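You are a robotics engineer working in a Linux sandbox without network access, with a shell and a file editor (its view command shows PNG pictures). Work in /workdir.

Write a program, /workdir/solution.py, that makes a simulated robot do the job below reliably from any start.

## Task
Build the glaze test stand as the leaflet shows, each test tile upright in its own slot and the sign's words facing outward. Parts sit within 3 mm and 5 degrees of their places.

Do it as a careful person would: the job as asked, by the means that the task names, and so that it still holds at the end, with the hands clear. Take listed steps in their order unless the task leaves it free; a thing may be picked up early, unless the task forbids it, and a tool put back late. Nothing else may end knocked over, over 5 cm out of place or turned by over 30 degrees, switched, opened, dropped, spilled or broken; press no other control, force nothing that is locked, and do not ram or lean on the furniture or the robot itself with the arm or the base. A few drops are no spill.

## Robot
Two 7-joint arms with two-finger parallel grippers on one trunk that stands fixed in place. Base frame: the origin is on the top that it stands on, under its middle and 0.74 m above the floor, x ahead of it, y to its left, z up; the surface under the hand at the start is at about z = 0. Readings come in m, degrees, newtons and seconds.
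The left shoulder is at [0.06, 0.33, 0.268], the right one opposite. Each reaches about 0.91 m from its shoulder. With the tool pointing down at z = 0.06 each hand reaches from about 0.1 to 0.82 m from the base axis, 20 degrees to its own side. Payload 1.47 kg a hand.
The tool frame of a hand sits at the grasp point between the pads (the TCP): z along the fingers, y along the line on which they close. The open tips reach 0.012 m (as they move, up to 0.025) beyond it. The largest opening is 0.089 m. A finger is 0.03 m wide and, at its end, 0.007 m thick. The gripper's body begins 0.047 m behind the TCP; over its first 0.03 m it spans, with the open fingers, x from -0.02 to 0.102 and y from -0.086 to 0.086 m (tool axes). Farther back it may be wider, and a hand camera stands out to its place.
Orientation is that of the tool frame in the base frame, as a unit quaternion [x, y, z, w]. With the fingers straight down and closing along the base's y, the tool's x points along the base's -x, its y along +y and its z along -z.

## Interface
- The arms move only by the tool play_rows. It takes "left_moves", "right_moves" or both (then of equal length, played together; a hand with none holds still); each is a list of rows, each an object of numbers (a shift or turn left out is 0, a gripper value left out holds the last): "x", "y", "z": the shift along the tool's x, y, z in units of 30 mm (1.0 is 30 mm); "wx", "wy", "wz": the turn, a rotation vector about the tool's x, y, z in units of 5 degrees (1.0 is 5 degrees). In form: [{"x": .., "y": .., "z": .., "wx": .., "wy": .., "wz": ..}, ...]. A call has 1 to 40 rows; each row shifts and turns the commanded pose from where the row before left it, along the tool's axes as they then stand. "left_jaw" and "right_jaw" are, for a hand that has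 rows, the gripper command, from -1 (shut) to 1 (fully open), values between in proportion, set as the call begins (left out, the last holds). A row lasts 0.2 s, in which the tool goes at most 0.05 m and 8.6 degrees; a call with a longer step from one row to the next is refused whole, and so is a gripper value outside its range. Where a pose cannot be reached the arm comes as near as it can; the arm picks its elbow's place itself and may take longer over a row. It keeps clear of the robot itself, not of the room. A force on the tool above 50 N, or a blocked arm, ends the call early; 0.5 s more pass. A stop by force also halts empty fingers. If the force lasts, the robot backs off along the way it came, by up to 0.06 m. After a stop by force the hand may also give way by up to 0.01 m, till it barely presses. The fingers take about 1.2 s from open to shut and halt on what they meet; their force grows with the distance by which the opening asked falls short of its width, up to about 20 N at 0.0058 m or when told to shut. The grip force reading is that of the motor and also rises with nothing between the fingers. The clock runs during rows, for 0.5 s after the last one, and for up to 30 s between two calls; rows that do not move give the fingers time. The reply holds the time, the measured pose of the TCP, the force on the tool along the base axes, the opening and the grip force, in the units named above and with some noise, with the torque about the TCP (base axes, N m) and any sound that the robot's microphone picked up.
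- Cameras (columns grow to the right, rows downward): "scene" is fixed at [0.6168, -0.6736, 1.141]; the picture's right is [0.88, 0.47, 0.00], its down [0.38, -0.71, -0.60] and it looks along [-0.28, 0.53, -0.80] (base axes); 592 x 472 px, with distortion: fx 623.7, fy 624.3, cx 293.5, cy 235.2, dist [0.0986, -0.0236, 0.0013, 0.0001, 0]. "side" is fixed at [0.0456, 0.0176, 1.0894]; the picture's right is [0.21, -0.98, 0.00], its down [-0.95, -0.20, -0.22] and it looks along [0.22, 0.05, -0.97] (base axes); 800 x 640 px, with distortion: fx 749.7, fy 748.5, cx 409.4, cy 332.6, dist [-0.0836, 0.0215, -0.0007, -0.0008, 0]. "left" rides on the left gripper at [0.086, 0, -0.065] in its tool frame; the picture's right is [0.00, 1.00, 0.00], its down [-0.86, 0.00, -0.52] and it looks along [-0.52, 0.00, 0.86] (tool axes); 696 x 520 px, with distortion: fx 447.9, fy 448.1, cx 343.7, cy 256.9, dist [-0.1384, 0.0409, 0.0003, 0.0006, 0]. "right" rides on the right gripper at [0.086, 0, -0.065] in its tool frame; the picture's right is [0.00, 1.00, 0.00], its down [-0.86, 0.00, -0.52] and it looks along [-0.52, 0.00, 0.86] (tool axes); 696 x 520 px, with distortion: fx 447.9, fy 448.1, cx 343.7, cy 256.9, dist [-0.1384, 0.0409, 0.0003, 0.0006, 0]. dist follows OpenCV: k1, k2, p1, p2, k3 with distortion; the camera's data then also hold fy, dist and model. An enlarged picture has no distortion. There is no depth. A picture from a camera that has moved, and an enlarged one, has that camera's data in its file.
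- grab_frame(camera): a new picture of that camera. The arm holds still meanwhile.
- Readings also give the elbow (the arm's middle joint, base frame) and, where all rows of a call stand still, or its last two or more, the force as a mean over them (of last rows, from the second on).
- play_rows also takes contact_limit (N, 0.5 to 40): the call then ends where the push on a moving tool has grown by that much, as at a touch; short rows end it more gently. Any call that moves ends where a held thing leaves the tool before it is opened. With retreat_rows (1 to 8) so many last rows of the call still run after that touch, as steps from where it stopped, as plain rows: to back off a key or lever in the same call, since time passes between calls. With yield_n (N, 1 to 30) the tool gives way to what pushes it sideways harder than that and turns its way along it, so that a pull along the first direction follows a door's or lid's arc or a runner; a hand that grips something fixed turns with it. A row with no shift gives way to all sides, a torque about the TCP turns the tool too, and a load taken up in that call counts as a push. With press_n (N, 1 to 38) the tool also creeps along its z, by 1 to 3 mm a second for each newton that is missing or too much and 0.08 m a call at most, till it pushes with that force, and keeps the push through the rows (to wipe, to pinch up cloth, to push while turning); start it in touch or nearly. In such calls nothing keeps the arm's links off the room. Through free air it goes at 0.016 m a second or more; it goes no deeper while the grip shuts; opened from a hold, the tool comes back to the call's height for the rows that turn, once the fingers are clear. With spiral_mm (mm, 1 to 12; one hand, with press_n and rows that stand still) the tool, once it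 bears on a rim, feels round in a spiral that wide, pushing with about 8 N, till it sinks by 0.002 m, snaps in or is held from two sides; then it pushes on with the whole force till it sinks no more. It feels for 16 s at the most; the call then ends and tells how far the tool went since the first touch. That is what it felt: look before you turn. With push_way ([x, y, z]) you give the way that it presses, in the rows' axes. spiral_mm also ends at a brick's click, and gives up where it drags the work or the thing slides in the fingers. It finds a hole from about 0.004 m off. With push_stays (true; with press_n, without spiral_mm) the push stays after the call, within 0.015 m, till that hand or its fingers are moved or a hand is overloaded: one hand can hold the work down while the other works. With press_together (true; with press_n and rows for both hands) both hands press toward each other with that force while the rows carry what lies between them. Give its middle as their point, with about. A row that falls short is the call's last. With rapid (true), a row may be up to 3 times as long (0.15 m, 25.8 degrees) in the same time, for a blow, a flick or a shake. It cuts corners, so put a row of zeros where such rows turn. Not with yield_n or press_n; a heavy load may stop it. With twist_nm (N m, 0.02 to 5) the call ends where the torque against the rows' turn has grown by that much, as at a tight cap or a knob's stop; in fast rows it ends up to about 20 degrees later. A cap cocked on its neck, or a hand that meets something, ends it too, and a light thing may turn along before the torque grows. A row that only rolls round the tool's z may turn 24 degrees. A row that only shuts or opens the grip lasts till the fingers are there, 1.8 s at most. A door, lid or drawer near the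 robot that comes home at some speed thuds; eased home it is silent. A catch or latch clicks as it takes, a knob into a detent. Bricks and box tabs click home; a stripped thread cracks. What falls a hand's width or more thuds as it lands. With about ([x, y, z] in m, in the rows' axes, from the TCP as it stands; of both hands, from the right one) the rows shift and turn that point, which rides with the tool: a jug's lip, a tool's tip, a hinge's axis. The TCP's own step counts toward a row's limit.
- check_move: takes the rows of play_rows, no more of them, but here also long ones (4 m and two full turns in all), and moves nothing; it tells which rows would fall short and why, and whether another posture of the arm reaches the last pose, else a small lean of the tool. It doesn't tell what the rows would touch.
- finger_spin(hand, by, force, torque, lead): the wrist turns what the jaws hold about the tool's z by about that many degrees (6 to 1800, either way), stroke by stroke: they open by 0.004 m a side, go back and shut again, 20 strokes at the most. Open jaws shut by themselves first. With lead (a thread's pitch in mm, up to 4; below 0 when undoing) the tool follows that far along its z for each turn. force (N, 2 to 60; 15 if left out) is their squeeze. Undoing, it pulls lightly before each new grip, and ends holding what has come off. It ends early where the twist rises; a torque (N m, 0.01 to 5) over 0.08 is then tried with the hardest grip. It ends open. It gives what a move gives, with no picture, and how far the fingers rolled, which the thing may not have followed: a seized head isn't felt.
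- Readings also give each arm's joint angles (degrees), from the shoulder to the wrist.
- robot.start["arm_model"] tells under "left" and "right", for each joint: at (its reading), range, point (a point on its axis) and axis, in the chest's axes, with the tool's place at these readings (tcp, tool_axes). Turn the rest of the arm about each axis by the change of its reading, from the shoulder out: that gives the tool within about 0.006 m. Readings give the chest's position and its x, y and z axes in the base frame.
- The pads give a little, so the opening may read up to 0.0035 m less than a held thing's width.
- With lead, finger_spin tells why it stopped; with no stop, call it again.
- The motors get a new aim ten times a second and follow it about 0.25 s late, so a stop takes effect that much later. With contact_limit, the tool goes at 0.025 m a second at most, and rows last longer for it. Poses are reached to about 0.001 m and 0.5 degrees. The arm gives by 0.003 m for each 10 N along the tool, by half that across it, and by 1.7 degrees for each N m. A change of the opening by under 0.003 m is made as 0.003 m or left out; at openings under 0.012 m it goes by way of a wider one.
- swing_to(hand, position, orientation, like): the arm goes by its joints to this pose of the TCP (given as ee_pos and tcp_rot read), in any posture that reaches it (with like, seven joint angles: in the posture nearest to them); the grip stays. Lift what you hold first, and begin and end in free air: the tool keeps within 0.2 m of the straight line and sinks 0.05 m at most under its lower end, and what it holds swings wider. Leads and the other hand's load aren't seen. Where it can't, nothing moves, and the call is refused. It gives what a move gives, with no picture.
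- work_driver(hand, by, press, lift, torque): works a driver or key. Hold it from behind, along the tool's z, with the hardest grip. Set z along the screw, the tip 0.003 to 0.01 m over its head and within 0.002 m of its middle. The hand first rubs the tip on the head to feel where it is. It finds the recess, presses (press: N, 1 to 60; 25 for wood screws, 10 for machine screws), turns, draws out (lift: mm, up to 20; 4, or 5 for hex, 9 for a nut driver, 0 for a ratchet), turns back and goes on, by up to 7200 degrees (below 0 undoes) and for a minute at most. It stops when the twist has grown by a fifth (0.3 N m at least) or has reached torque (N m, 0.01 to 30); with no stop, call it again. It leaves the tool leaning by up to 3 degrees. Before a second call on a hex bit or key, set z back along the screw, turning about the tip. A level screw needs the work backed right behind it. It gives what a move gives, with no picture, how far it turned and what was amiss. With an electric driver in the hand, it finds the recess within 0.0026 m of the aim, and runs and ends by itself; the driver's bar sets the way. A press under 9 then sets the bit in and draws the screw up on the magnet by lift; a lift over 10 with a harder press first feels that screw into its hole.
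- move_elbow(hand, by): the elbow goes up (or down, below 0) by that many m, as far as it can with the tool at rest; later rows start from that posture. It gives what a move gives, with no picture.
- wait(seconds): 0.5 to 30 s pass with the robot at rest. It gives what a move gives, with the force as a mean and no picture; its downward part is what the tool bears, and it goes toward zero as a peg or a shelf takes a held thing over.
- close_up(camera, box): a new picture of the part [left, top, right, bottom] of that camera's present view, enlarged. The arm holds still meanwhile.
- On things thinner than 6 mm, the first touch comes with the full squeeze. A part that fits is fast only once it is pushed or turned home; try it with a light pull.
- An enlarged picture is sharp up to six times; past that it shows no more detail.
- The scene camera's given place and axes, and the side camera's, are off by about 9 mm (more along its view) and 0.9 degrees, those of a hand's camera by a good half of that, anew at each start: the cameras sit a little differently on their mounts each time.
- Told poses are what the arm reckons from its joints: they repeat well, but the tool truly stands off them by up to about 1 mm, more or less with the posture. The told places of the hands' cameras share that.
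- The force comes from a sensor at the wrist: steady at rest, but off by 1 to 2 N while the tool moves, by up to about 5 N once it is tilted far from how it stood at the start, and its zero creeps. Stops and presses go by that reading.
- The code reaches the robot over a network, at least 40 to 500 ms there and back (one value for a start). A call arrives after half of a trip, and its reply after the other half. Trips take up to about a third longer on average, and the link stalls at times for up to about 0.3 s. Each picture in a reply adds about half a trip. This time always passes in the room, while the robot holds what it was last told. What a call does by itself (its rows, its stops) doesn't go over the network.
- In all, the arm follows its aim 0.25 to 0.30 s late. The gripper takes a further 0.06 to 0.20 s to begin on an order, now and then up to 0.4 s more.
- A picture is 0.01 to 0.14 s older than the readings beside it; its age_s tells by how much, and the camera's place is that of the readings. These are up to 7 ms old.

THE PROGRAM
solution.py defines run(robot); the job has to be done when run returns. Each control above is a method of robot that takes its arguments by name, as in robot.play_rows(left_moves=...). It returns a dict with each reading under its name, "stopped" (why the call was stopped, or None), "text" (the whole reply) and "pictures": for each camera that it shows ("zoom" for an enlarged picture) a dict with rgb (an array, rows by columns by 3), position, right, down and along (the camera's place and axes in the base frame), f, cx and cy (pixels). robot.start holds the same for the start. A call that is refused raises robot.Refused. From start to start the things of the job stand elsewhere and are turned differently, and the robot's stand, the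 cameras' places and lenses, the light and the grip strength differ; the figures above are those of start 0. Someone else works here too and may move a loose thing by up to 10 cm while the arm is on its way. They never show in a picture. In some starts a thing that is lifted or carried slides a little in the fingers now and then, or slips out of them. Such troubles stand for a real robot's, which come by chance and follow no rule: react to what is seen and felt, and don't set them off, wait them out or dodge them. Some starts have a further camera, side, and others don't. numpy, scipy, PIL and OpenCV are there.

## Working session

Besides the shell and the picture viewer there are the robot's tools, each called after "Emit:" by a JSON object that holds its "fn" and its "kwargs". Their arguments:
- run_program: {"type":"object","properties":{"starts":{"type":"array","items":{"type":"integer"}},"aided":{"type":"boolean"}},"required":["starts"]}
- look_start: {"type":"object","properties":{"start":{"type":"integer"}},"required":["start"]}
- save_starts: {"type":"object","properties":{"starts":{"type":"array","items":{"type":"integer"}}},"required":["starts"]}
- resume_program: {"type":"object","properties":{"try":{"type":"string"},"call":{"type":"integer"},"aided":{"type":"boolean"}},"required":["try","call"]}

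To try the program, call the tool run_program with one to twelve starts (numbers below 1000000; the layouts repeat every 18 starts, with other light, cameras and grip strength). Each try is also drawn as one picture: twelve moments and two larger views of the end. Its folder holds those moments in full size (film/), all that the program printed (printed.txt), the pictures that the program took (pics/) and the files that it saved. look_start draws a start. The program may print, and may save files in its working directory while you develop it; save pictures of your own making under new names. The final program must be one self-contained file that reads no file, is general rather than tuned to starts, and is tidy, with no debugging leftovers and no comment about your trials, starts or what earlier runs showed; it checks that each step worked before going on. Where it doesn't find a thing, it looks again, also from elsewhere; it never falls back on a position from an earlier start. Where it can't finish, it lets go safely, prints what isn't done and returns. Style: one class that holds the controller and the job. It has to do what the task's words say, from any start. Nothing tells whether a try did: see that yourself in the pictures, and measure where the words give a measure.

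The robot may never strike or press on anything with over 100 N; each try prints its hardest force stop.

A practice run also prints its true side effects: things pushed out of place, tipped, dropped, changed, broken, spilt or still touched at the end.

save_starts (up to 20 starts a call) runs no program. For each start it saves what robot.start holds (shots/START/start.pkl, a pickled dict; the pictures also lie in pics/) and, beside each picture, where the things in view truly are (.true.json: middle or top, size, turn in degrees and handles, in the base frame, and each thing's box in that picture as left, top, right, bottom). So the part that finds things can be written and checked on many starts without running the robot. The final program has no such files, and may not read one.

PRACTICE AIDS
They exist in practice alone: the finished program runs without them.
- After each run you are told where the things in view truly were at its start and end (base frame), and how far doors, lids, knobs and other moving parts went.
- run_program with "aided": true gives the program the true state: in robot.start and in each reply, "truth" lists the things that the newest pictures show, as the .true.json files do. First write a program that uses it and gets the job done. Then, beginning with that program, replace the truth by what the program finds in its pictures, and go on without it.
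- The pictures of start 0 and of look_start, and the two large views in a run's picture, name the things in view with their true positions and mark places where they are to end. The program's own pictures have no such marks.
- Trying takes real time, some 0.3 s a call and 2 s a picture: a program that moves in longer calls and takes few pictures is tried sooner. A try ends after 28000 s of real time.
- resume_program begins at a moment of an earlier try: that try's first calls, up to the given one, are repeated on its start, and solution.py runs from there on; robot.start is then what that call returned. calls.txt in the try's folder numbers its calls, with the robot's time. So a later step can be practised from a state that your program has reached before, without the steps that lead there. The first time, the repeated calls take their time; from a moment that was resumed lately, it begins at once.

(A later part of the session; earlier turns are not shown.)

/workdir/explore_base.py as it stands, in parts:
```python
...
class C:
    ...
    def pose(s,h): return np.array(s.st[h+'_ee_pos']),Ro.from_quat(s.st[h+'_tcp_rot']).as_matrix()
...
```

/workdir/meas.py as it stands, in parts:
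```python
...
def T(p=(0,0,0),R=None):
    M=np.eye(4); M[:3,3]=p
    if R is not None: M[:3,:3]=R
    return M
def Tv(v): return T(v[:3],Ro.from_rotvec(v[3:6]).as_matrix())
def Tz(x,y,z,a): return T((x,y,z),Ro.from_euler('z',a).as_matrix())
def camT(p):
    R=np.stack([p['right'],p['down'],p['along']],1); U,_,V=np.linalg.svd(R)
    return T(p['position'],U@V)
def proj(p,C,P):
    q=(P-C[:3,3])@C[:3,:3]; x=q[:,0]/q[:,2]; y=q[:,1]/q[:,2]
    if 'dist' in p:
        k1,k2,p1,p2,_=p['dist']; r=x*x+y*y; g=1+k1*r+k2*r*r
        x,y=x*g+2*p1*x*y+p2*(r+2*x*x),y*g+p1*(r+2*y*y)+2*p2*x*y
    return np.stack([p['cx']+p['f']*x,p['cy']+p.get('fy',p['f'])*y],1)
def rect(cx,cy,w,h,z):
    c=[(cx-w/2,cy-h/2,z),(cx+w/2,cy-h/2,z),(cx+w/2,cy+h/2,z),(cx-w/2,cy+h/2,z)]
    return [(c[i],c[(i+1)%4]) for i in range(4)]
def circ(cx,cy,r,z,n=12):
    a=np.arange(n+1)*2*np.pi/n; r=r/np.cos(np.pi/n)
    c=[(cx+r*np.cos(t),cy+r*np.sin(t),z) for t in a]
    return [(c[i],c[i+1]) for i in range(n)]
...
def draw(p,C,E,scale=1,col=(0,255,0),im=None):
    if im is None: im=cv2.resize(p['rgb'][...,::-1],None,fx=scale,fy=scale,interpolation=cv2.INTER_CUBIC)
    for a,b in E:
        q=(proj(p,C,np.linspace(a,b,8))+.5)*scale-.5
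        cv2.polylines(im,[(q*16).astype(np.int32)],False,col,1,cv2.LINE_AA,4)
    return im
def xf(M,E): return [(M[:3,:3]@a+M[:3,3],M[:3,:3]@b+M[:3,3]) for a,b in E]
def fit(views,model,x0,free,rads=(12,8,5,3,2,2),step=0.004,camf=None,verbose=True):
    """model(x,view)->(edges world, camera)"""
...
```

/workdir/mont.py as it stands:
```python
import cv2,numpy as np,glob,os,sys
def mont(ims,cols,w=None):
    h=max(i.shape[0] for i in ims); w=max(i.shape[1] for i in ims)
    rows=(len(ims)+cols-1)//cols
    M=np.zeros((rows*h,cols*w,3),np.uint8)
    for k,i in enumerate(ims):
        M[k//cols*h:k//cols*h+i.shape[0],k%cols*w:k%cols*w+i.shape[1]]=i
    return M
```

View /workdir/v/a.png

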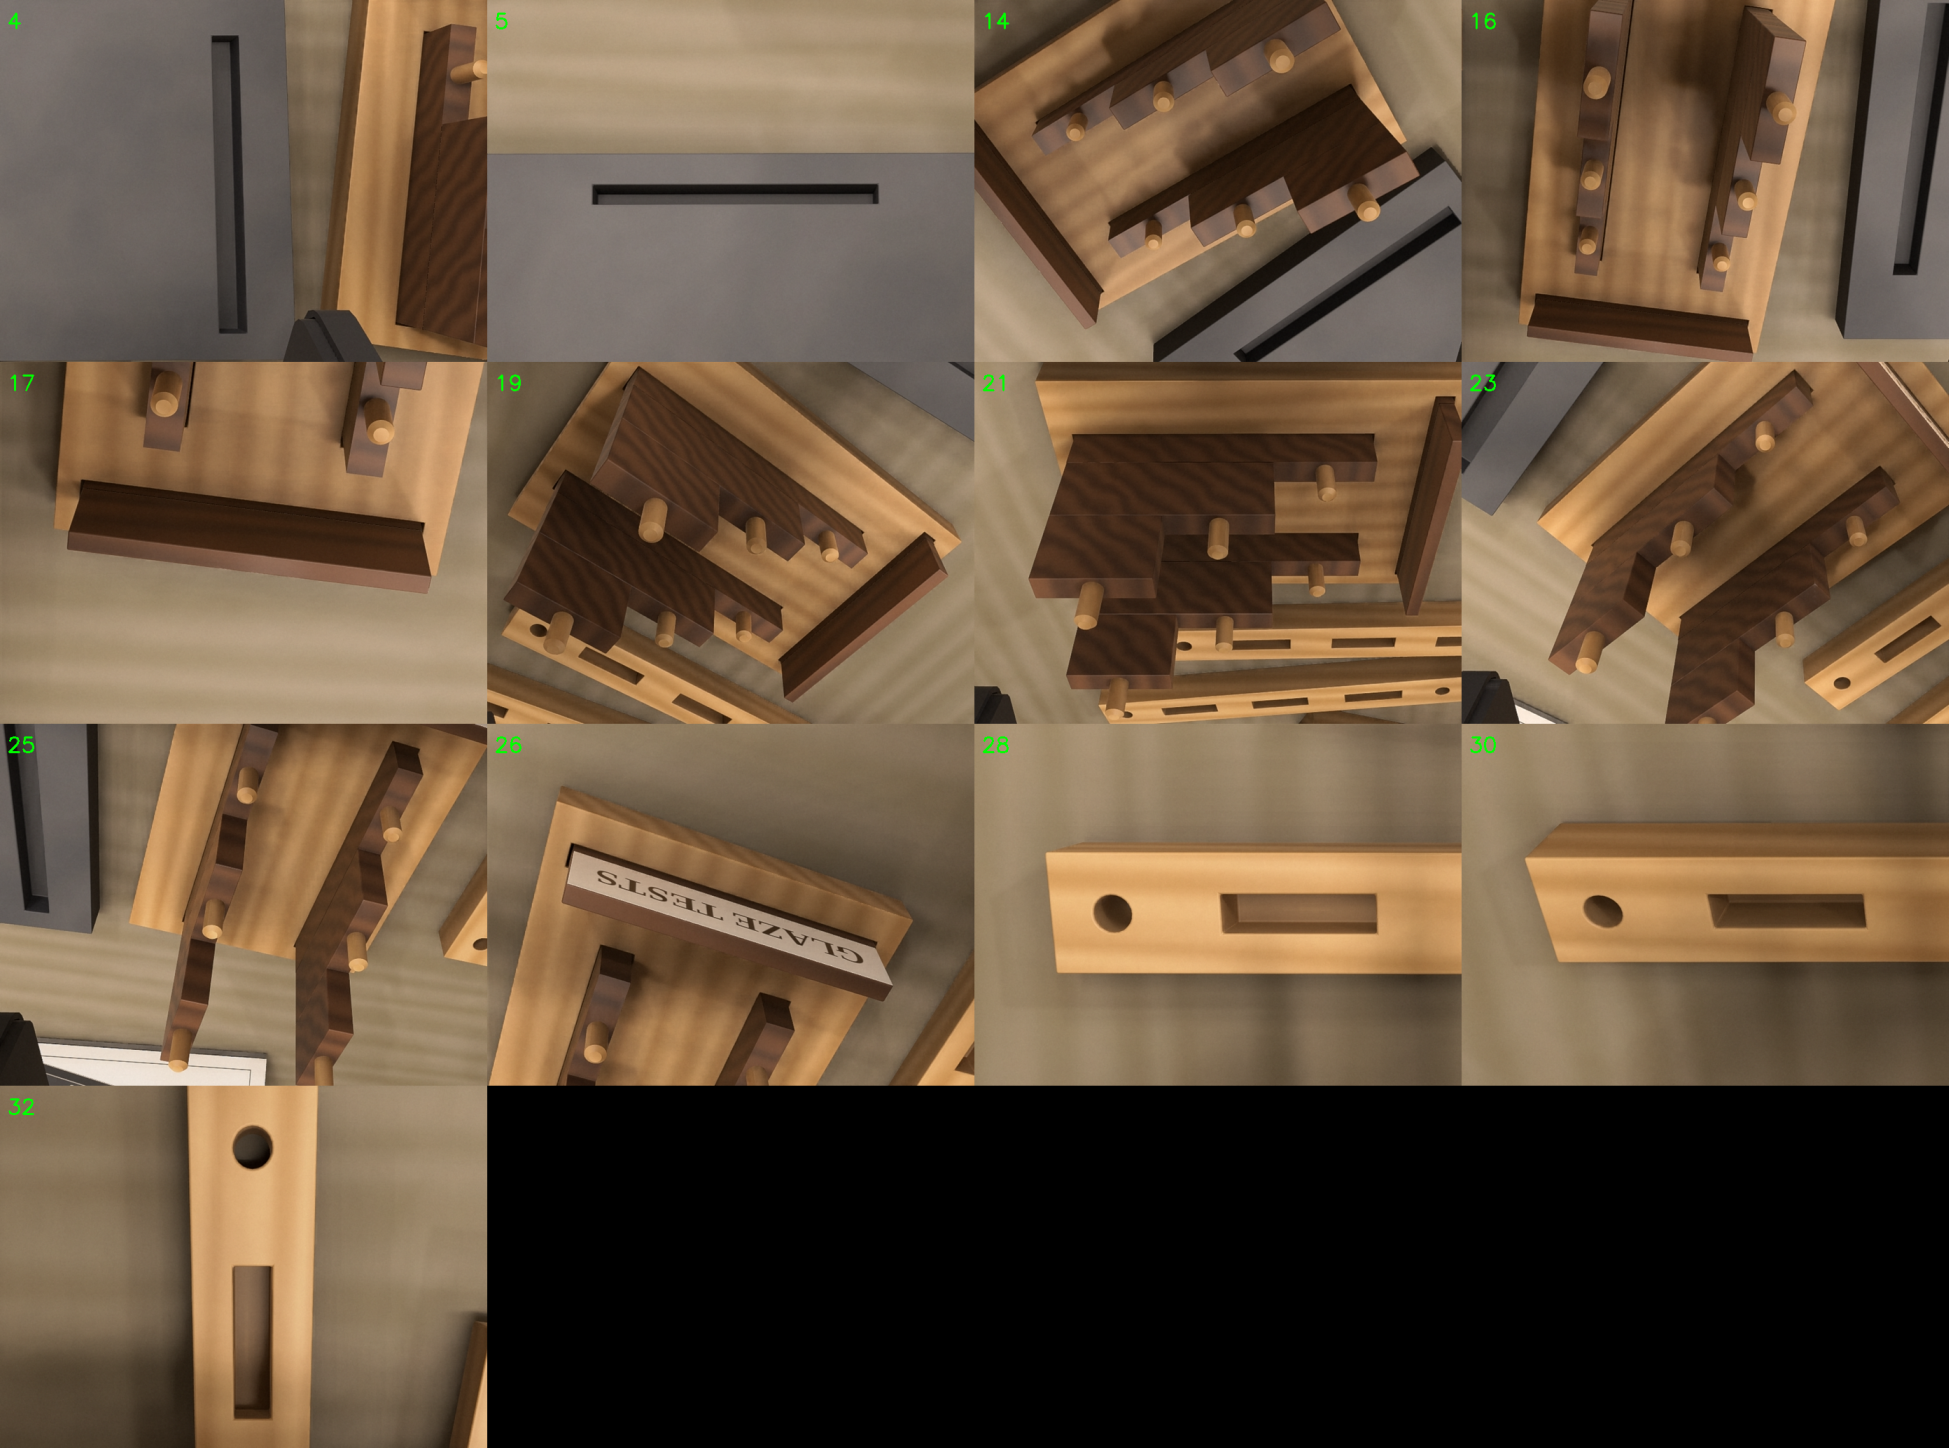

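View /workdir/v/b.png

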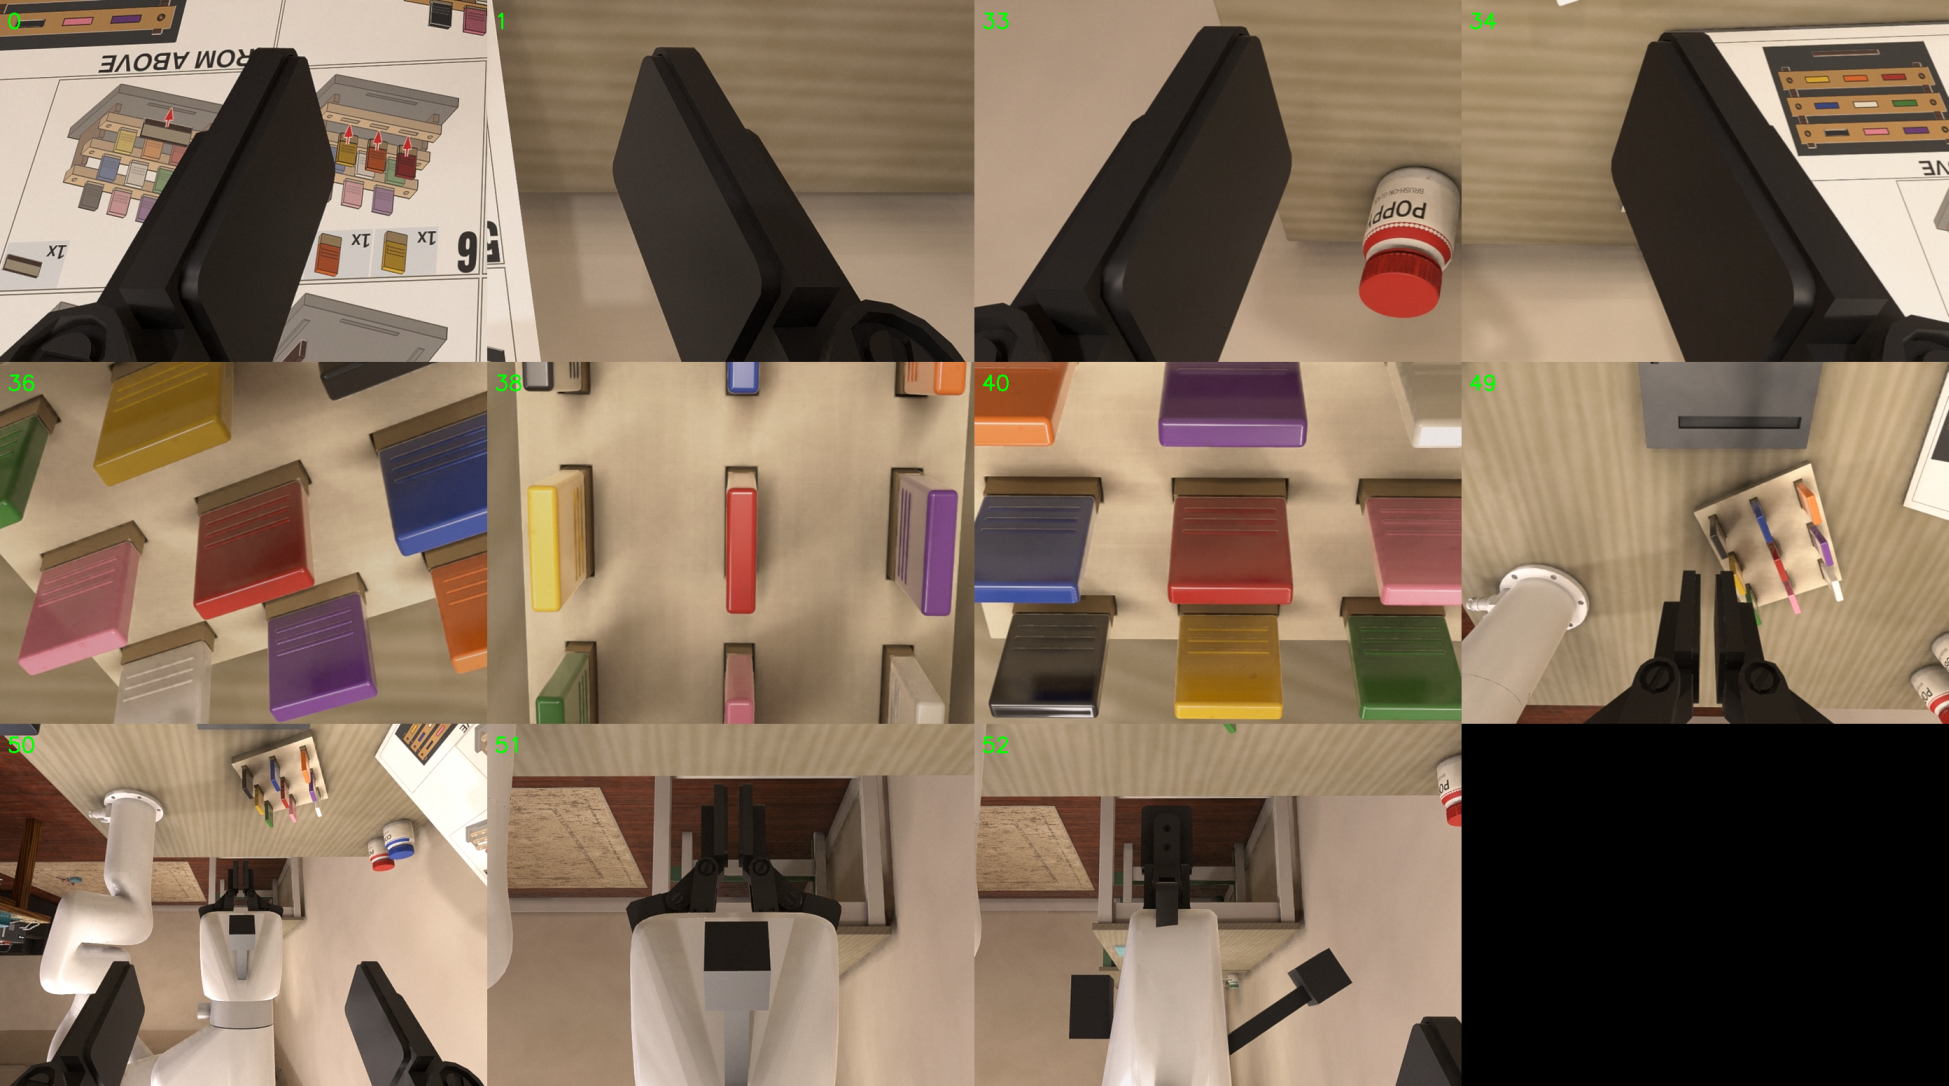

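```bash
cd /workdir; cat > m2.py <<'E'
from meas import *
from mont import mont
L=pickle.load(open('runs/004_start0/log.pkl','rb'))
def plinth(x):
    return rect(0,0,x['W'],x['H'],.018)+rect(x['gx'],x['gy'],x['gl'],x['gw'],.018)+rect(x['gx'],-x['gy'],x['gl'],x['gw'],.018)+rect(x['sx'],0,x['sw'],x['sl'],.018)
MOUNT=T((.0866,0,-.065),np.array([[0,1,0],[-.856,0,-.517],[-.517,0,.856]]).T)
cal={}
for mode in('cam','tcp'):
  for h in('left','right'):
    V=[l for l in L if l['tag']=='plinth' and l['hand']==h]
    def model(x,v):
        C=camT(v['pic']) if mode=='cam' else T(v['st'][h+'_ee_pos'],Ro.from_quat(v['st'][h+'_tcp_rot']).as_matrix())@MOUNT
        return xf(Tv([x['x'],x['y'],x['z'],x['rx'],x['ry'],x['a']]),plinth(x)),C@Tv([x[f'c{i}'] for i in range(6)])
    x=dict(x=.32,y=.02,z=0,a=0,rx=0,ry=0,W=.166,H=.25,gx=.012,gy=.1,gl=.1212,gw=.0112,sx=-.068,sw=.0072,sl=.1012,**{f'c{i}':0 for i in range(6)})
    cs=[f'c{i}' for i in range(6)]
    x=fit(V,model,x,cs[:3],rads=(14,10),verbose=False)
    x=fit(V,model,x,cs+['x','y','z','a','rx','ry'],rads=(6,4,3,2,2))
    print(mode,h,{k:round(float(v)*1000,2) for k,v in x.items() if k[0] in 'xyzarc'})
    cal[mode,h]=Tv([x[c] for c in cs])
    if mode=='cam':
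      # per-view pose of the plinth with the calibrated camera
      for v in V:
        y=fit([v],model,x,['x','y','z','a','rx','ry'],rads=(3,2),verbose=False)
        print('   ',[round(float(y[k])*1000,2) for k in ['x','y','z','a','rx','ry']], v['st'][h+'_joint angles'])
    if mode=='cam' and h=='left':
        for k,fr in((4,['gx','gy','gl','gw']),(5,['sx','sl','sw'])):
            y=fit([L[k]],model,x,fr,rads=(8,4,3)); print({k:round(float(y[k])*1000,2) for k in fr})
pickle.dump(cal,open('cal0.pkl','wb'))
E
time python3 m2.py
```

```text
med res [0.15, 0.36, 0.14, 0.17, 0.18, 0.21, 0.11, 0.14, 0.31]
cam left {'x': 319.5, 'y': 19.34, 'z': 0.2, 'a': -5.34, 'rx': -0.93, 'ry': 1.32, 'c0': -1.26, 'c1': -1.54, 'c2': -8.32, 'c3': -1.07, 'c4': 0.53, 'c5': 2.35}
    [319.8, 19.38, 0.05, -4.84, -0.32, -0.87] [50.6, -23.1, 14.7, 148.6, -4.3, 49.5, -112.8]
    [319.07, 19.69, -0.16, -4.04, -7.96, -0.05] [39.0, 18.8, -5.6, 96.3, 19.9, 95.4, -150.6]
    [319.5, 19.15, 0.08, -4.84, -0.08, 0.39] [51.5, -9.4, 7.8, 130.1, 1.6, 58.7, -76.5]
    [319.63, 19.39, 0.04, -5.21, -0.71, 1.31] [51.3, 12.1, 9.3, 106.4, -7.2, 71.1, -26.7]
    [319.71, 19.35, 0.14, -4.49, 0.99, -0.96] [48.7, -37.1, -16.8, 155.1, 27.6, 43.7, -73.9]
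    [319.18, 19.33, 0.25, -4.98, -1.45, -2.65] [28.6, -19.7, 21.3, 144.8, 9.4, 38.8, -1.7]
    [319.47, 19.29, 0.3, -5.77, 0.36, 5.24] [16.6, -46.7, 51.2, 150.1, 5.2, 45.4, 59.6]
    [319.51, 19.41, 0.02, -4.86, -3.38, -0.09] [2.5, -2.6, 40.4, 122.2, 1.8, 60.1, 42.0]
    [319.59, 19.29, 0.7, -6.99, -1.54, 4.05] [0.6, -14.0, 55.8, 127.3, -8.5, 65.8, 108.8]
med res [0.38]
{'gx': 11.89, 'gy': 100.43, 'gl': 121.15, 'gw': 11.53}
med res [0.18]
{'sx': -67.99, 'sl': 101.98, 'sw': 7.24}
med res [0.21, 0.16, 0.22, 0.16, 0.31, 0.14, 0.1, 0.15]
cam right {'x': 319.28, 'y': 19.66, 'z': -0.25, 'a': -7.39, 'rx': 0.68, 'ry': -0.2, 'c0': -0.78, 'c1': 4.05, 'c2': 0.69, 'c3': 2.98, 'c4': -6.4, 'c5': -3.43}
    [319.45, 19.68, -0.29, -6.17, 3.15, -0.02] [50.3, -22.4, 22.7, 141.9, -32.2, 51.8, 91.0]
    [319.33, 19.88, -0.07, -7.24, -1.01, -2.58] [44.7, 2.9, 2.0, 116.6, 0.1, 60.3, 46.5]
    [319.31, 19.47, -0.56, -6.95, -0.87, -1.15] [49.1, -11.5, 5.0, 138.6, -2.7, 38.5, 11.1]
    [319.19, 19.8, -0.0, -7.45, 1.36, -0.41] [53.9, 18.4, 9.3, 97.5, -7.7, 73.4, -24.2]
    [319.59, 19.43, -0.01, -7.61, 1.56, 3.12] [50.3, -31.1, -11.6, 152.0, 32.7, 40.0, -72.7]
    [319.16, 19.59, -0.26, -8.16, 0.74, 1.3] [56.8, -2.3, 5.3, 122.7, 0.3, 59.6, -73.5]
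    [319.22, 19.68, -0.24, -7.18, 1.38, 0.74] [60.5, -14.7, 7.4, 141.8, -9.7, 49.3, -106.2]
    [319.24, 19.72, -0.2, -7.4, -0.67, -0.36] [47.3, 23.5, -12.3, 90.1, 24.1, 96.9, -148.7]
med res [0.12, 0.16, 0.21, 0.28, 0.14, 0.23, 0.32, 0.21, 0.16]
tcp left {'x': 319.77, 'y': 19.29, 'z': -0.25, 'a': 5.27, 'rx': -0.66, 'ry': 0.3, 'c0': -2.04, 'c1': -1.19, 'c2': -7.92, 'c3': -0.49, 'c4': 2.86, 'c5': -6.08}
med res [0.27, 0.25, 0.21, 0.16, 0.38, 0.2, 0.17, 0.17]
tcp right {'x': 319.82, 'y': 20.15, 'z': -0.66, 'a': -2.0, 'rx': 3.31, 'ry': -0.45, 'c0': -1.51, 'c1': 4.39, 'c2': 1.28, 'c3': 3.53, 'c4': -4.38, 'c5': -7.09}
real	0m10.831s
user	0m15.390s
sys	0m0.403s
```

```bash
cd /workdir; cat > m3.py <<'E'
from meas import *
from mont import mont
L=pickle.load(open('runs/004_start0/log.pkl','rb'))
def plinth(x):
    return rect(0,0,.166,.25,.018)+rect(.012,.1,.1212,.0112,.018)+rect(.012,-.1,.1212,.0112,.018)+rect(-.068,0,.0072,.1012,.018)
a=np.arctan2(.517,.856)
MOUNT=T((.0866,0,-.065),np.array([[0,1,0],[-np.cos(a),0,-np.sin(a)],[-np.sin(a),0,np.cos(a)]]).T)
def fing(x,s):
    h=.04435
    return [((.011,s*h,x['zp']),(-.011,s*h,x['zp'])),((x['xf'],s*h,.007),(x['xf'],s*h,-.016)),
            ((x['xn'],s*(h+.003),x['zt']),(x['xn'],s*(h+.006),x['zt'])),((x['xn'],s*x['yo'],.008),(x['xn'],s*x['yo'],-.001)),
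            ((x['xr'],s*x['yr'],0),(x['xr'],s*(x['yr']+x['sl']*.016),-.016))]
x=dict(x=.32,y=.02,z=0,a=0,zp=.011,xf=-.015,xn=.015,zt=.012,yo=.0513,xr=.009,yr=.0565,sl=0)
for h,c in(('l',[-1.6,-1.3,-8.1,-1,1,0]),('r',[-1,4.2,1,3,-5,-4])):
    x.update({f'{h}{i}':c[i]/1000 for i in range(6)})
def model(x,v):
    D=Tv([x[v['hand'][0]+str(i)] for i in range(6)])
    if v['tag']=='finger': return fing(x,-1 if v['pic']['cx']>300 else 1),MOUNT@D
    return xf(Tv([x['x'],x['y'],x['z'],0,0,x['a']]),plinth(x)),camT(v['pic'])@D
F=[l for l in L if l['tag']=='finger']; P=[l for l in L if l['tag']=='plinth']
x=fit(F,model,x,['zp','xf','zt','yo','yr'],rads=(25,15,8,4),step=.001)
x=fit(F,model,x,['zp','xf','zt','yo','yr','sl','l0','r0','l4','r4','l5','r5'],rads=(8,4),step=.001)
x=fit(F*3+P,model,x,['x','y','z','a','zp','xf','zt','yo','yr','sl']+[h+str(i) for h in'lr' for i in range(6)],rads=(4,3,2),step=.002)
print({k:round(float(v)*1000,2) for k,v in x.items()})
cv2.imwrite('v/a.png',mont([draw(v['pic'],model(x,v)[1],model(x,v)[0],1) for v in F],2))
pickle.dump({h:Tv([x[h[0]+str(i)] for i in range(6)]) for h in('left','right')},open('cal0.pkl','wb'))
E
time python3 m3.py
```

```text
med res [1.64, 2.06, 2.32, 0.44]
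med res [0.33, 0.18, 0.46, 0.89]
med res [0.25, 0.04, 0.18, 0.34, 0.25, 0.04, 0.18, 0.34, 0.25, 0.04, 0.18, 0.34, 0.39, 0.2, 0.23, 0.21, 0.22, 0.26, 0.21, 0.22, 0.41, 0.19, 0.33, 0.19, 0.25, 0.3, 0.2, 0.26, 0.2]
{'x': 319.35, 'y': 19.5, 'z': -0.1, 'a': -7.07, 'zp': 10.51, 'xf': -13.79, 'xn': 15.0, 'zt': 11.24, 'yo': 52.62, 'xr': 9.0, 'yr': 57.96, 'sl': 8.8, 'l0': -1.58, 'l1': -1.55, 'l2': -8.09, 'l3': -1.18, 'l4': 1.52, 'l5': 3.71, 'r0': -1.46, 'r1': 3.81, 'r2': 0.6, 'r3': 1.88, 'r4': -4.36, 'r5': -3.5}
real	0m13.359s
user	0m14.337s
sys	0m0.364s
```

View /workdir/v/a.png

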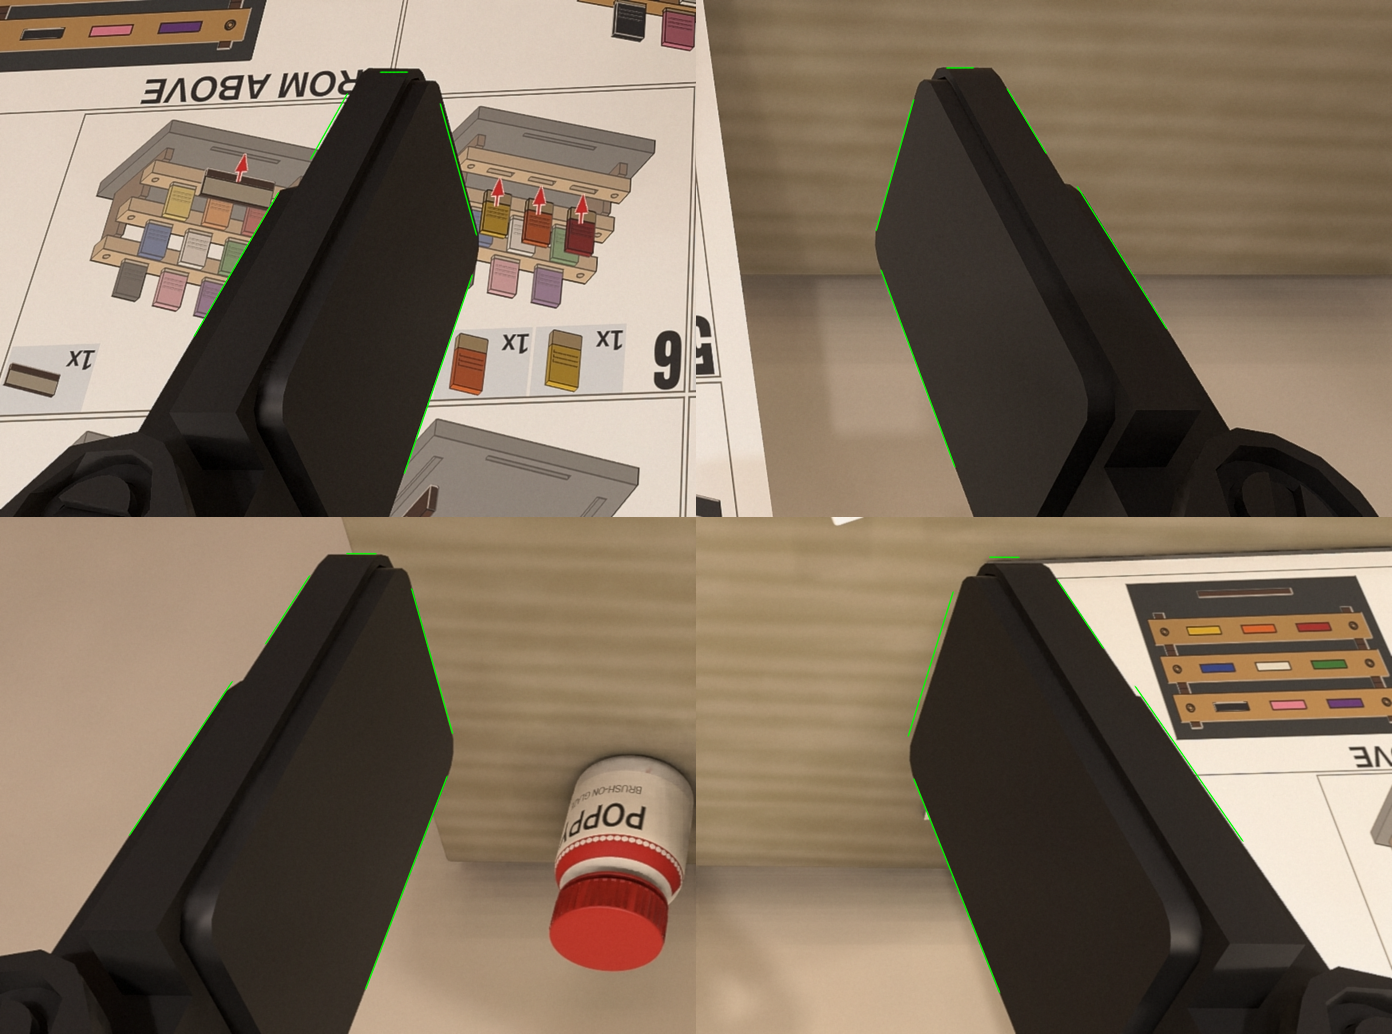

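```bash
cd /workdir; cat > m4.py <<'E'
exec(open('m3.py').read().split("x=fit(F,model")[0])
x.update(zp=.0105,xf=-.0138,zt=.0112,yo=.0526,yr=.058,sl=.009)
x=fit(F,model,x,[h+str(i) for h in'lr' for i in range(3)],rads=(25,15,12),step=.001)
x=fit(F,model,x,[h+str(i) for h in'lr' for i in range(6)],rads=(15,12,8),step=.001)
print({k:round(float(v)*1000,2) for k,v in x.items()})
x=fit(F,model,x,['zp','xf','zt','yo','yr','sl']+['r'+str(i) for i in range(6)]+['l0','l4','l5'],rads=(12,8,6,4,3),step=.001)
print({k:round(float(v)*1000,2) for k,v in x.items()})
for h in 'lr':
    C=MOUNT@Tv([x[h+str(i)] for i in range(6)]); print(h,C[:3,3]*1000, Ro.from_matrix(C[:3,:3]@MOUNT[:3,:3].T).as_rotvec()*1000)
cal=pickle.load(open('cal0.pkl','rb'))
for h in cal:
    C=MOUNT@cal[h]; print(h,C[:3,3]*1000, Ro.from_matrix(C[:3,:3]@MOUNT[:3,:3].T).as_rotvec()*1000)
for v in L:
    if v['tag'] in('plinth','finger'):
        M=np.linalg.inv(T(v['st'][v['hand']+'_ee_pos'],Ro.from_quat(v['st'][v['hand']+'_tcp_rot']).as_matrix()))@camT(v['pic'])
        print(v['hand'],(M[:3,3]*1000).round(2),(Ro.from_matrix(M[:3,:3]@MOUNT[:3,:3].T).as_rotvec()*1000).round(1))
E
time python3 m4.py
```

```text
med res [0.43, 0.19, 0.75, 1.09]
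med res [0.35, 0.05, 0.12, 0.34]
{'x': 320.0, 'y': 20.0, 'z': 0.0, 'a': 0.0, 'zp': 10.5, 'xf': -13.8, 'xn': 15.0, 'zt': 11.2, 'yo': 52.6, 'xr': 9.0, 'yr': 58.0, 'sl': 9.0, 'l0': -2.05, 'l1': -0.79, 'l2': -8.63, 'l3': 4.53, 'l4': 2.95, 'l5': -0.11, 'r0': -1.89, 'r1': 3.18, 'r2': 1.12, 'r3': -1.61, 'r4': -4.03, 'r5': -9.3}
med res [0.13, 0.06, 0.1, 0.16]
{'x': 320.0, 'y': 20.0, 'z': 0.0, 'a': 0.0, 'zp': 10.48, 'xf': -13.73, 'xn': 15.0, 'zt': 11.29, 'yo': 52.62, 'xr': 9.0, 'yr': 58.01, 'sl': 5.41, 'l0': -2.05, 'l1': -0.79, 'l2': -8.63, 'l3': 4.53, 'l4': 3.0, 'l5': -0.27, 'r0': -1.85, 'r1': 3.5, 'r2': 0.98, 'r3': 1.82, 'r4': -4.23, 'r5': -9.09}
l [ 91.74306855  -2.04920899 -71.97934995] [-2.42756005  4.53448582 -1.78121959]
r [ 83.09951019  -1.85365949 -65.97399215] [ 8.3225921   1.82231592 -5.59778266]
left [ 92.10638687  -1.57595031 -71.12294877] [-3.21393209 -1.17945619  2.38901664]
right [ 83.02562178  -1.46392587 -66.45524193] [ 5.53718017  1.87831326 -0.74212246]
left [ 86.6   0.4 -65. ] [ 1.1 -0.6  2.1]
left [ 86.6   0.4 -65. ] [ 1.1 -0.6  2.1]
left [ 86.15   0.18 -64.92] [1.4 0.1 0.9]
left [ 86.84   0.5  -64.67] [-0.1  0.1  1.4]
left [ 86.18   0.49 -65.24] [0.1 1.6 1.4]
left [ 86.18   0.29 -65.09] [ 0.9 -0.5  2.2]
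left [ 86.14   0.41 -65.15] [-0.2  0.9  0.9]
left [ 85.85   0.25 -65.5 ] [-0.8  0.   0.8]
left [ 86.41  -0.48 -65.  ] [-1.8 -0.3  2. ]
left [ 8.574e+01  8.000e-02 -6.514e+01] [-1.2  1.1  2.6]
left [ 86.65  -0.52 -65.42] [-2.5 -0.9  1.9]
right [ 86.9  -0.2 -64.6] [ 0.9 -0.6  1.6]
right [ 86.9  -0.2 -64.6] [ 0.9 -0.6  1.6]
right [ 86.27   0.35 -64.98] [-1.2 -1.6  1. ]
right [ 85.7    0.28 -64.9 ] [-1.6 -0.5  1.4]
right [ 85.67   0.12 -64.83] [-1.1 -0.8  2.1]
right [ 86.02  -0.41 -65.09] [ 0.6 -0.6  1.5]
right [ 86.15  -0.52 -65.13] [-0.1 -0.4  0.5]
right [ 86.3   -0.84 -64.78] [ 0.5 -1.2  1.7]
right [ 86.46  -0.29 -64.87] [ 1.5 -0.4  0.7]
right [ 86.76  -0.2  -64.73] [-0.7  0.3  2.6]
real	0m1.800s
user	0m1.304s
sys	0m0.197s
```

```bash
cd /workdir; cat > m5.py <<'E'
from meas import *
import meas
from mont import mont
L=pickle.load(open('runs/004_start0/log.pkl','rb'))
cal={'left':Tv(np.array([-1.8,-1.2,-8.4,1.5,2.5,0.5])/1e3),'right':Tv(np.array([-1.6,3.6,.9,1.8,-4.3,-8])/1e3)}
def cam(v): return camT(v['pic'])@cal[v['hand']]
def back(v,uv,z):
    p=v['pic'];C=cam(v); d=C[:3,:3]@np.array([(uv[0]-p['cx'])/p['f'],(uv[1]-p['cy'])/p['f'],1]); return C[:3,3]+d*(z-C[2,3])/d[2]
def boxe(lo,hi):
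    E=[]
    for a in range(3):
        b,c=(a+1)%3,(a+2)%3
        for i in(lo,hi):
            for j in(lo,hi):
                p=np.zeros(3);p[b]=i[b];p[c]=j[c];q=p.copy();p[a]=lo[a];q[a]=hi[a];E.append((p,q))
    return E
def vis(E,boxes,eye,n=4):
    out=[]
    for a,b in E:
        a=np.array(a,float);b=np.array(b,float); m=max(1,int(np.linalg.norm(a-b)/.008))
        for k in range(m):
            p=a+(b-a)*(k+.5)/m; d=eye-p; ok=True
            for lo,hi in boxes:
                t1=(np.array(lo)+3e-4-p)/d;t2=(np.array(hi)-3e-4-p)/d
                if max(np.minimum(t1,t2).max(),0)<np.maximum(t1,t2).min(): ok=False
            out.append(ok)
    return out
def split(E,E0):
    out=[]
    for (a,b),(a0,b0) in zip(E,E0):
        a=np.array(a,float);b=np.array(b,float); m=max(1,int(np.linalg.norm(np.subtract(a0,b0))/.008))
        out+=[(a+(b-a)*k/m,a+(b-a)*(k+1)/m) for k in range(m)]
    return out
def side(x):
    xs=[-x['L']/2,x['x1'],x['x2'],x['L']/2];hs=[x['h1'],x['h2'],x['h3']];E=[];B=[];t=x['t']/2
    pts=[(xs[0],.009),(xs[0],hs[0]),(xs[1],hs[0]),(xs[1],hs[1]),(xs[2],hs[1]),(xs[2],hs[2]),(xs[3],hs[2]),(xs[3],.009)]
    for i in range(7):
        for y in(-t,t): E.append(((pts[i][0],y,pts[i][1]),(pts[i+1][0],y,pts[i+1][1])))
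    for p in pts[1:-1]: E.append(((p[0],-t,p[1]),(p[0],t,p[1])))
    for i in range(3):
        B.append(((xs[i],-t,0),(xs[3],t,hs[i]))); px=x[f'p{i}']
        E+=circ(px,0,x['rt'],hs[i]+x['ph'])+circ(px,0,x['r'],hs[i]+x['ph']-x['ch'])+circ(px,0,x['r'],hs[i])
        B.append(((px-.0033,-.0033,0),(px+.0033,.0033,hs[i]+x['ph']-.0015)))
    return E,B
if __name__=='__main__':
    x=dict(x=.33,y=.201,z=.006,a=np.radians(-8),L=.12,t=.01,x1=-.02,x2=.02,h1=.029,h2=.057,h3=.085,p0=-.04,p1=0,p2=.04,rt=.0025,r=.004,ph=.016,ch=.0015)
    V=[L[k] for k in(14,16,19,21,23,25)]
    E0,B0=side(x)
    for it in range(3):
        E1,B1=side(x); M=Tz(x['x'],x['y'],x['z'],x['a'])
        for v in V: v['ok']=vis(split(E1,E0),B1,(np.linalg.inv(M)@cam(v))[:3,3])
        for v in V: v['ok']=[bool(o) for o in v['ok']][:len(split(E1,E0))]
        def model(x,v):
            E=split(side(x)[0],E0); return xf(Tz(x['x'],x['y'],x['z'],x['a']),[e for e,o in zip(E,v['ok']) if o]),cam(v)
        if it==0: break
    cv2.imwrite('v/a.png',mont([draw(v['pic'],cam(v),xf(M,E0),1) for v in V[2:5]],3))
E
time python3 m5.py
```

```text
real	0m1.499s
user	0m0.961s
sys	0m0.237s
```

View /workdir/v/a.png

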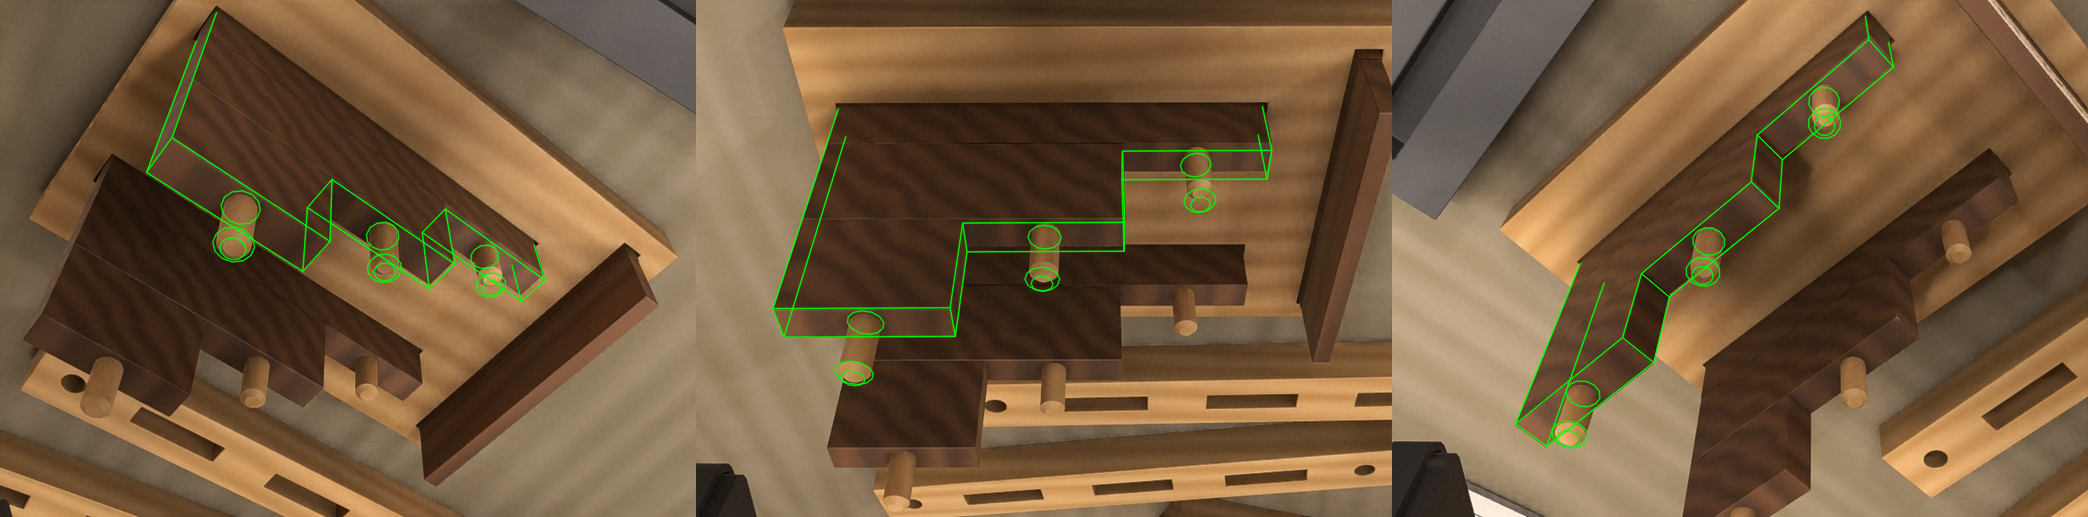

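```bash
cd /workdir; cat > m6.py <<'E'
from m5 import *
def pfit(V,shape,x,free,rads,pose=lambda x:Tz(x['x'],x['y'],x['z'],x['a']),step=.002):
    E0,B0=shape(x); M=pose(x)
    for v in V: v['ok']=vis(E0,B0,(np.linalg.inv(M)@cam(v))[:3,3]); x.setdefault(f'u{id(v)}',0); x.setdefault(f'v{id(v)}',0)
    def model(x,v):
        E=split(shape(x)[0],E0); return xf(pose(x),[e for e,o in zip(E,v['ok']) if o]),cam(v)@T((x[f'u{id(v)}'],x[f'v{id(v)}'],0))
    uv=[f'{c}{id(v)}' for v in V[1:] for c in 'uv']
    x=fit(V,model,x,free+uv,rads=rads,step=step)
    print({k:round(float(x[k])*1000,2) for k in free})
    return x,[draw(v['pic'],model(x,v)[1],model(x,v)[0],1) for v in V]
if __name__=='__main__':
    x=dict(x=.33,y=.201,z=.006,a=np.radians(-8),L=.12,t=.01,x1=-.02,x2=.02,h1=.026,h2=.056,h3=.086,p0=-.04,p1=0,p2=.04,rt=.0022,r=.0037,ph=.015,ch=.0015)
    V=[L[k] for k in(14,16,19,21,23,25)]
    x,_=pfit(V,side,x,['x','y','a'],(6,))
    x,im1=pfit(V,side,x,['x','y','a','L','t','x1','x2','h1','h2','h3','p0','p1','p2','rt','r','ph','ch'],(4,3))
    def rail(x):
        E=rect(0,0,.228,x['W'],.018)
        for s in(-1,0,1): E+=rect(s*x['p'],0,x['l'],x['w'],.018)
        for s in(-1,1): E+=circ(s*x['hx'],0,x['r'],.018)
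        return E,[]
    x=dict(x=.33,y=.4,z=0,a=0,W=.028,p=.056,l=.036,w=.009,hx=.1,r=.0044)
    V=[L[k] for k in(27,29,31,28,30,32)]
    x,_=pfit(V,rail,x,['x','y','a','p'],(12,8,))
    x,im2=pfit(V,rail,x,['x','y','z','a','W','p','l','w','hx','r'],(5,3,2))
    cv2.imwrite('v/a.png',cv2.resize(mont(im1[1:4]+im2[3:],3),None,fx=.8,fy=.8))
    v=L[51]; p=v['pic']; C=cam(v); Tt=np.linalg.inv(T(v['st']['right_ee_pos'],Ro.from_quat(v['st']['right_tcp_rot']).as_matrix()))
    out=[]
    for k,ax in((51,1),(52,0)):
        v=L[k]; p=v['pic']; C=np.linalg.inv(T(v['st']['right_ee_pos'],Ro.from_quat(v['st']['right_tcp_rot']).as_matrix()))@cam(v)
        a,z=np.meshgrid(np.arange(-110,110,.25)/1e3,np.arange(-130,40,.25)/1e3); P=np.zeros(a.shape+(3,)); P[...,ax]=a; P[...,2]=z
        q=proj(p,C,P.reshape(-1,3)).reshape(a.shape+(2,)).astype('f4'); im=cv2.remap(p['rgb'][...,::-1],q[...,0],q[...,1],cv2.INTER_LINEAR); im=((im/255)**.6*255).astype('u1')
        for g in range(-100,101,20): cv2.line(im,((g+110)*4,0),((g+110)*4,680),(0,200,0),1); cv2.putText(im,str(g),((g+110)*4,670),0,.5,(0,0,255),1)
        for g in range(-120,31,20): cv2.line(im,(0,(g+130)*4),(880,(g+130)*4),(0,200,0),1); cv2.putText(im,str(g),(0,(g+130)*4),0,.5,(0,0,255),1)
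        out.append(im); print(C[:3,3])
    cv2.imwrite('v/b.png',mont(out,2))
E
time python3 m6.py
```

```text
med res [0.44, 0.5, 0.49, 0.44, 0.52, 0.32]
{'x': 330.33, 'y': 200.65, 'a': -142.43}
med res [0.22, 0.29, 0.25, 0.29, 0.19, 0.15]
{'x': 330.33, 'y': 200.95, 'a': -142.34, 'L': 119.98, 't': 9.92, 'x1': -19.8, 'x2': 20.18, 'h1': 26.5, 'h2': 56.5, 'h3': 86.5, 'p0': -39.91, 'p1': 0.09, 'p2': 40.06, 'rt': 1.99, 'r': 3.51, 'ph': 15.18, 'ch': 1.57}
med res [0.13, 0.08, 0.12, 0.48, 0.14, 0.25]
{'x': 329.99, 'y': 399.82, 'a': -2.33, 'p': 57.86}
med res [0.07, 0.07, 0.11, 0.18, 0.12, 0.13]
{'x': 330.02, 'y': 399.79, 'z': 0.08, 'a': -2.32, 'W': 27.91, 'p': 58.05, 'l': 35.17, 'w': 9.14, 'hx': 100.13, 'r': 4.3}
[ 0.35777338 -0.0030199  -0.11828926]
[-0.00083905 -0.35841224 -0.11556608]
real	0m31.779s
user	0m36.137s
sys	0m0.258s
```

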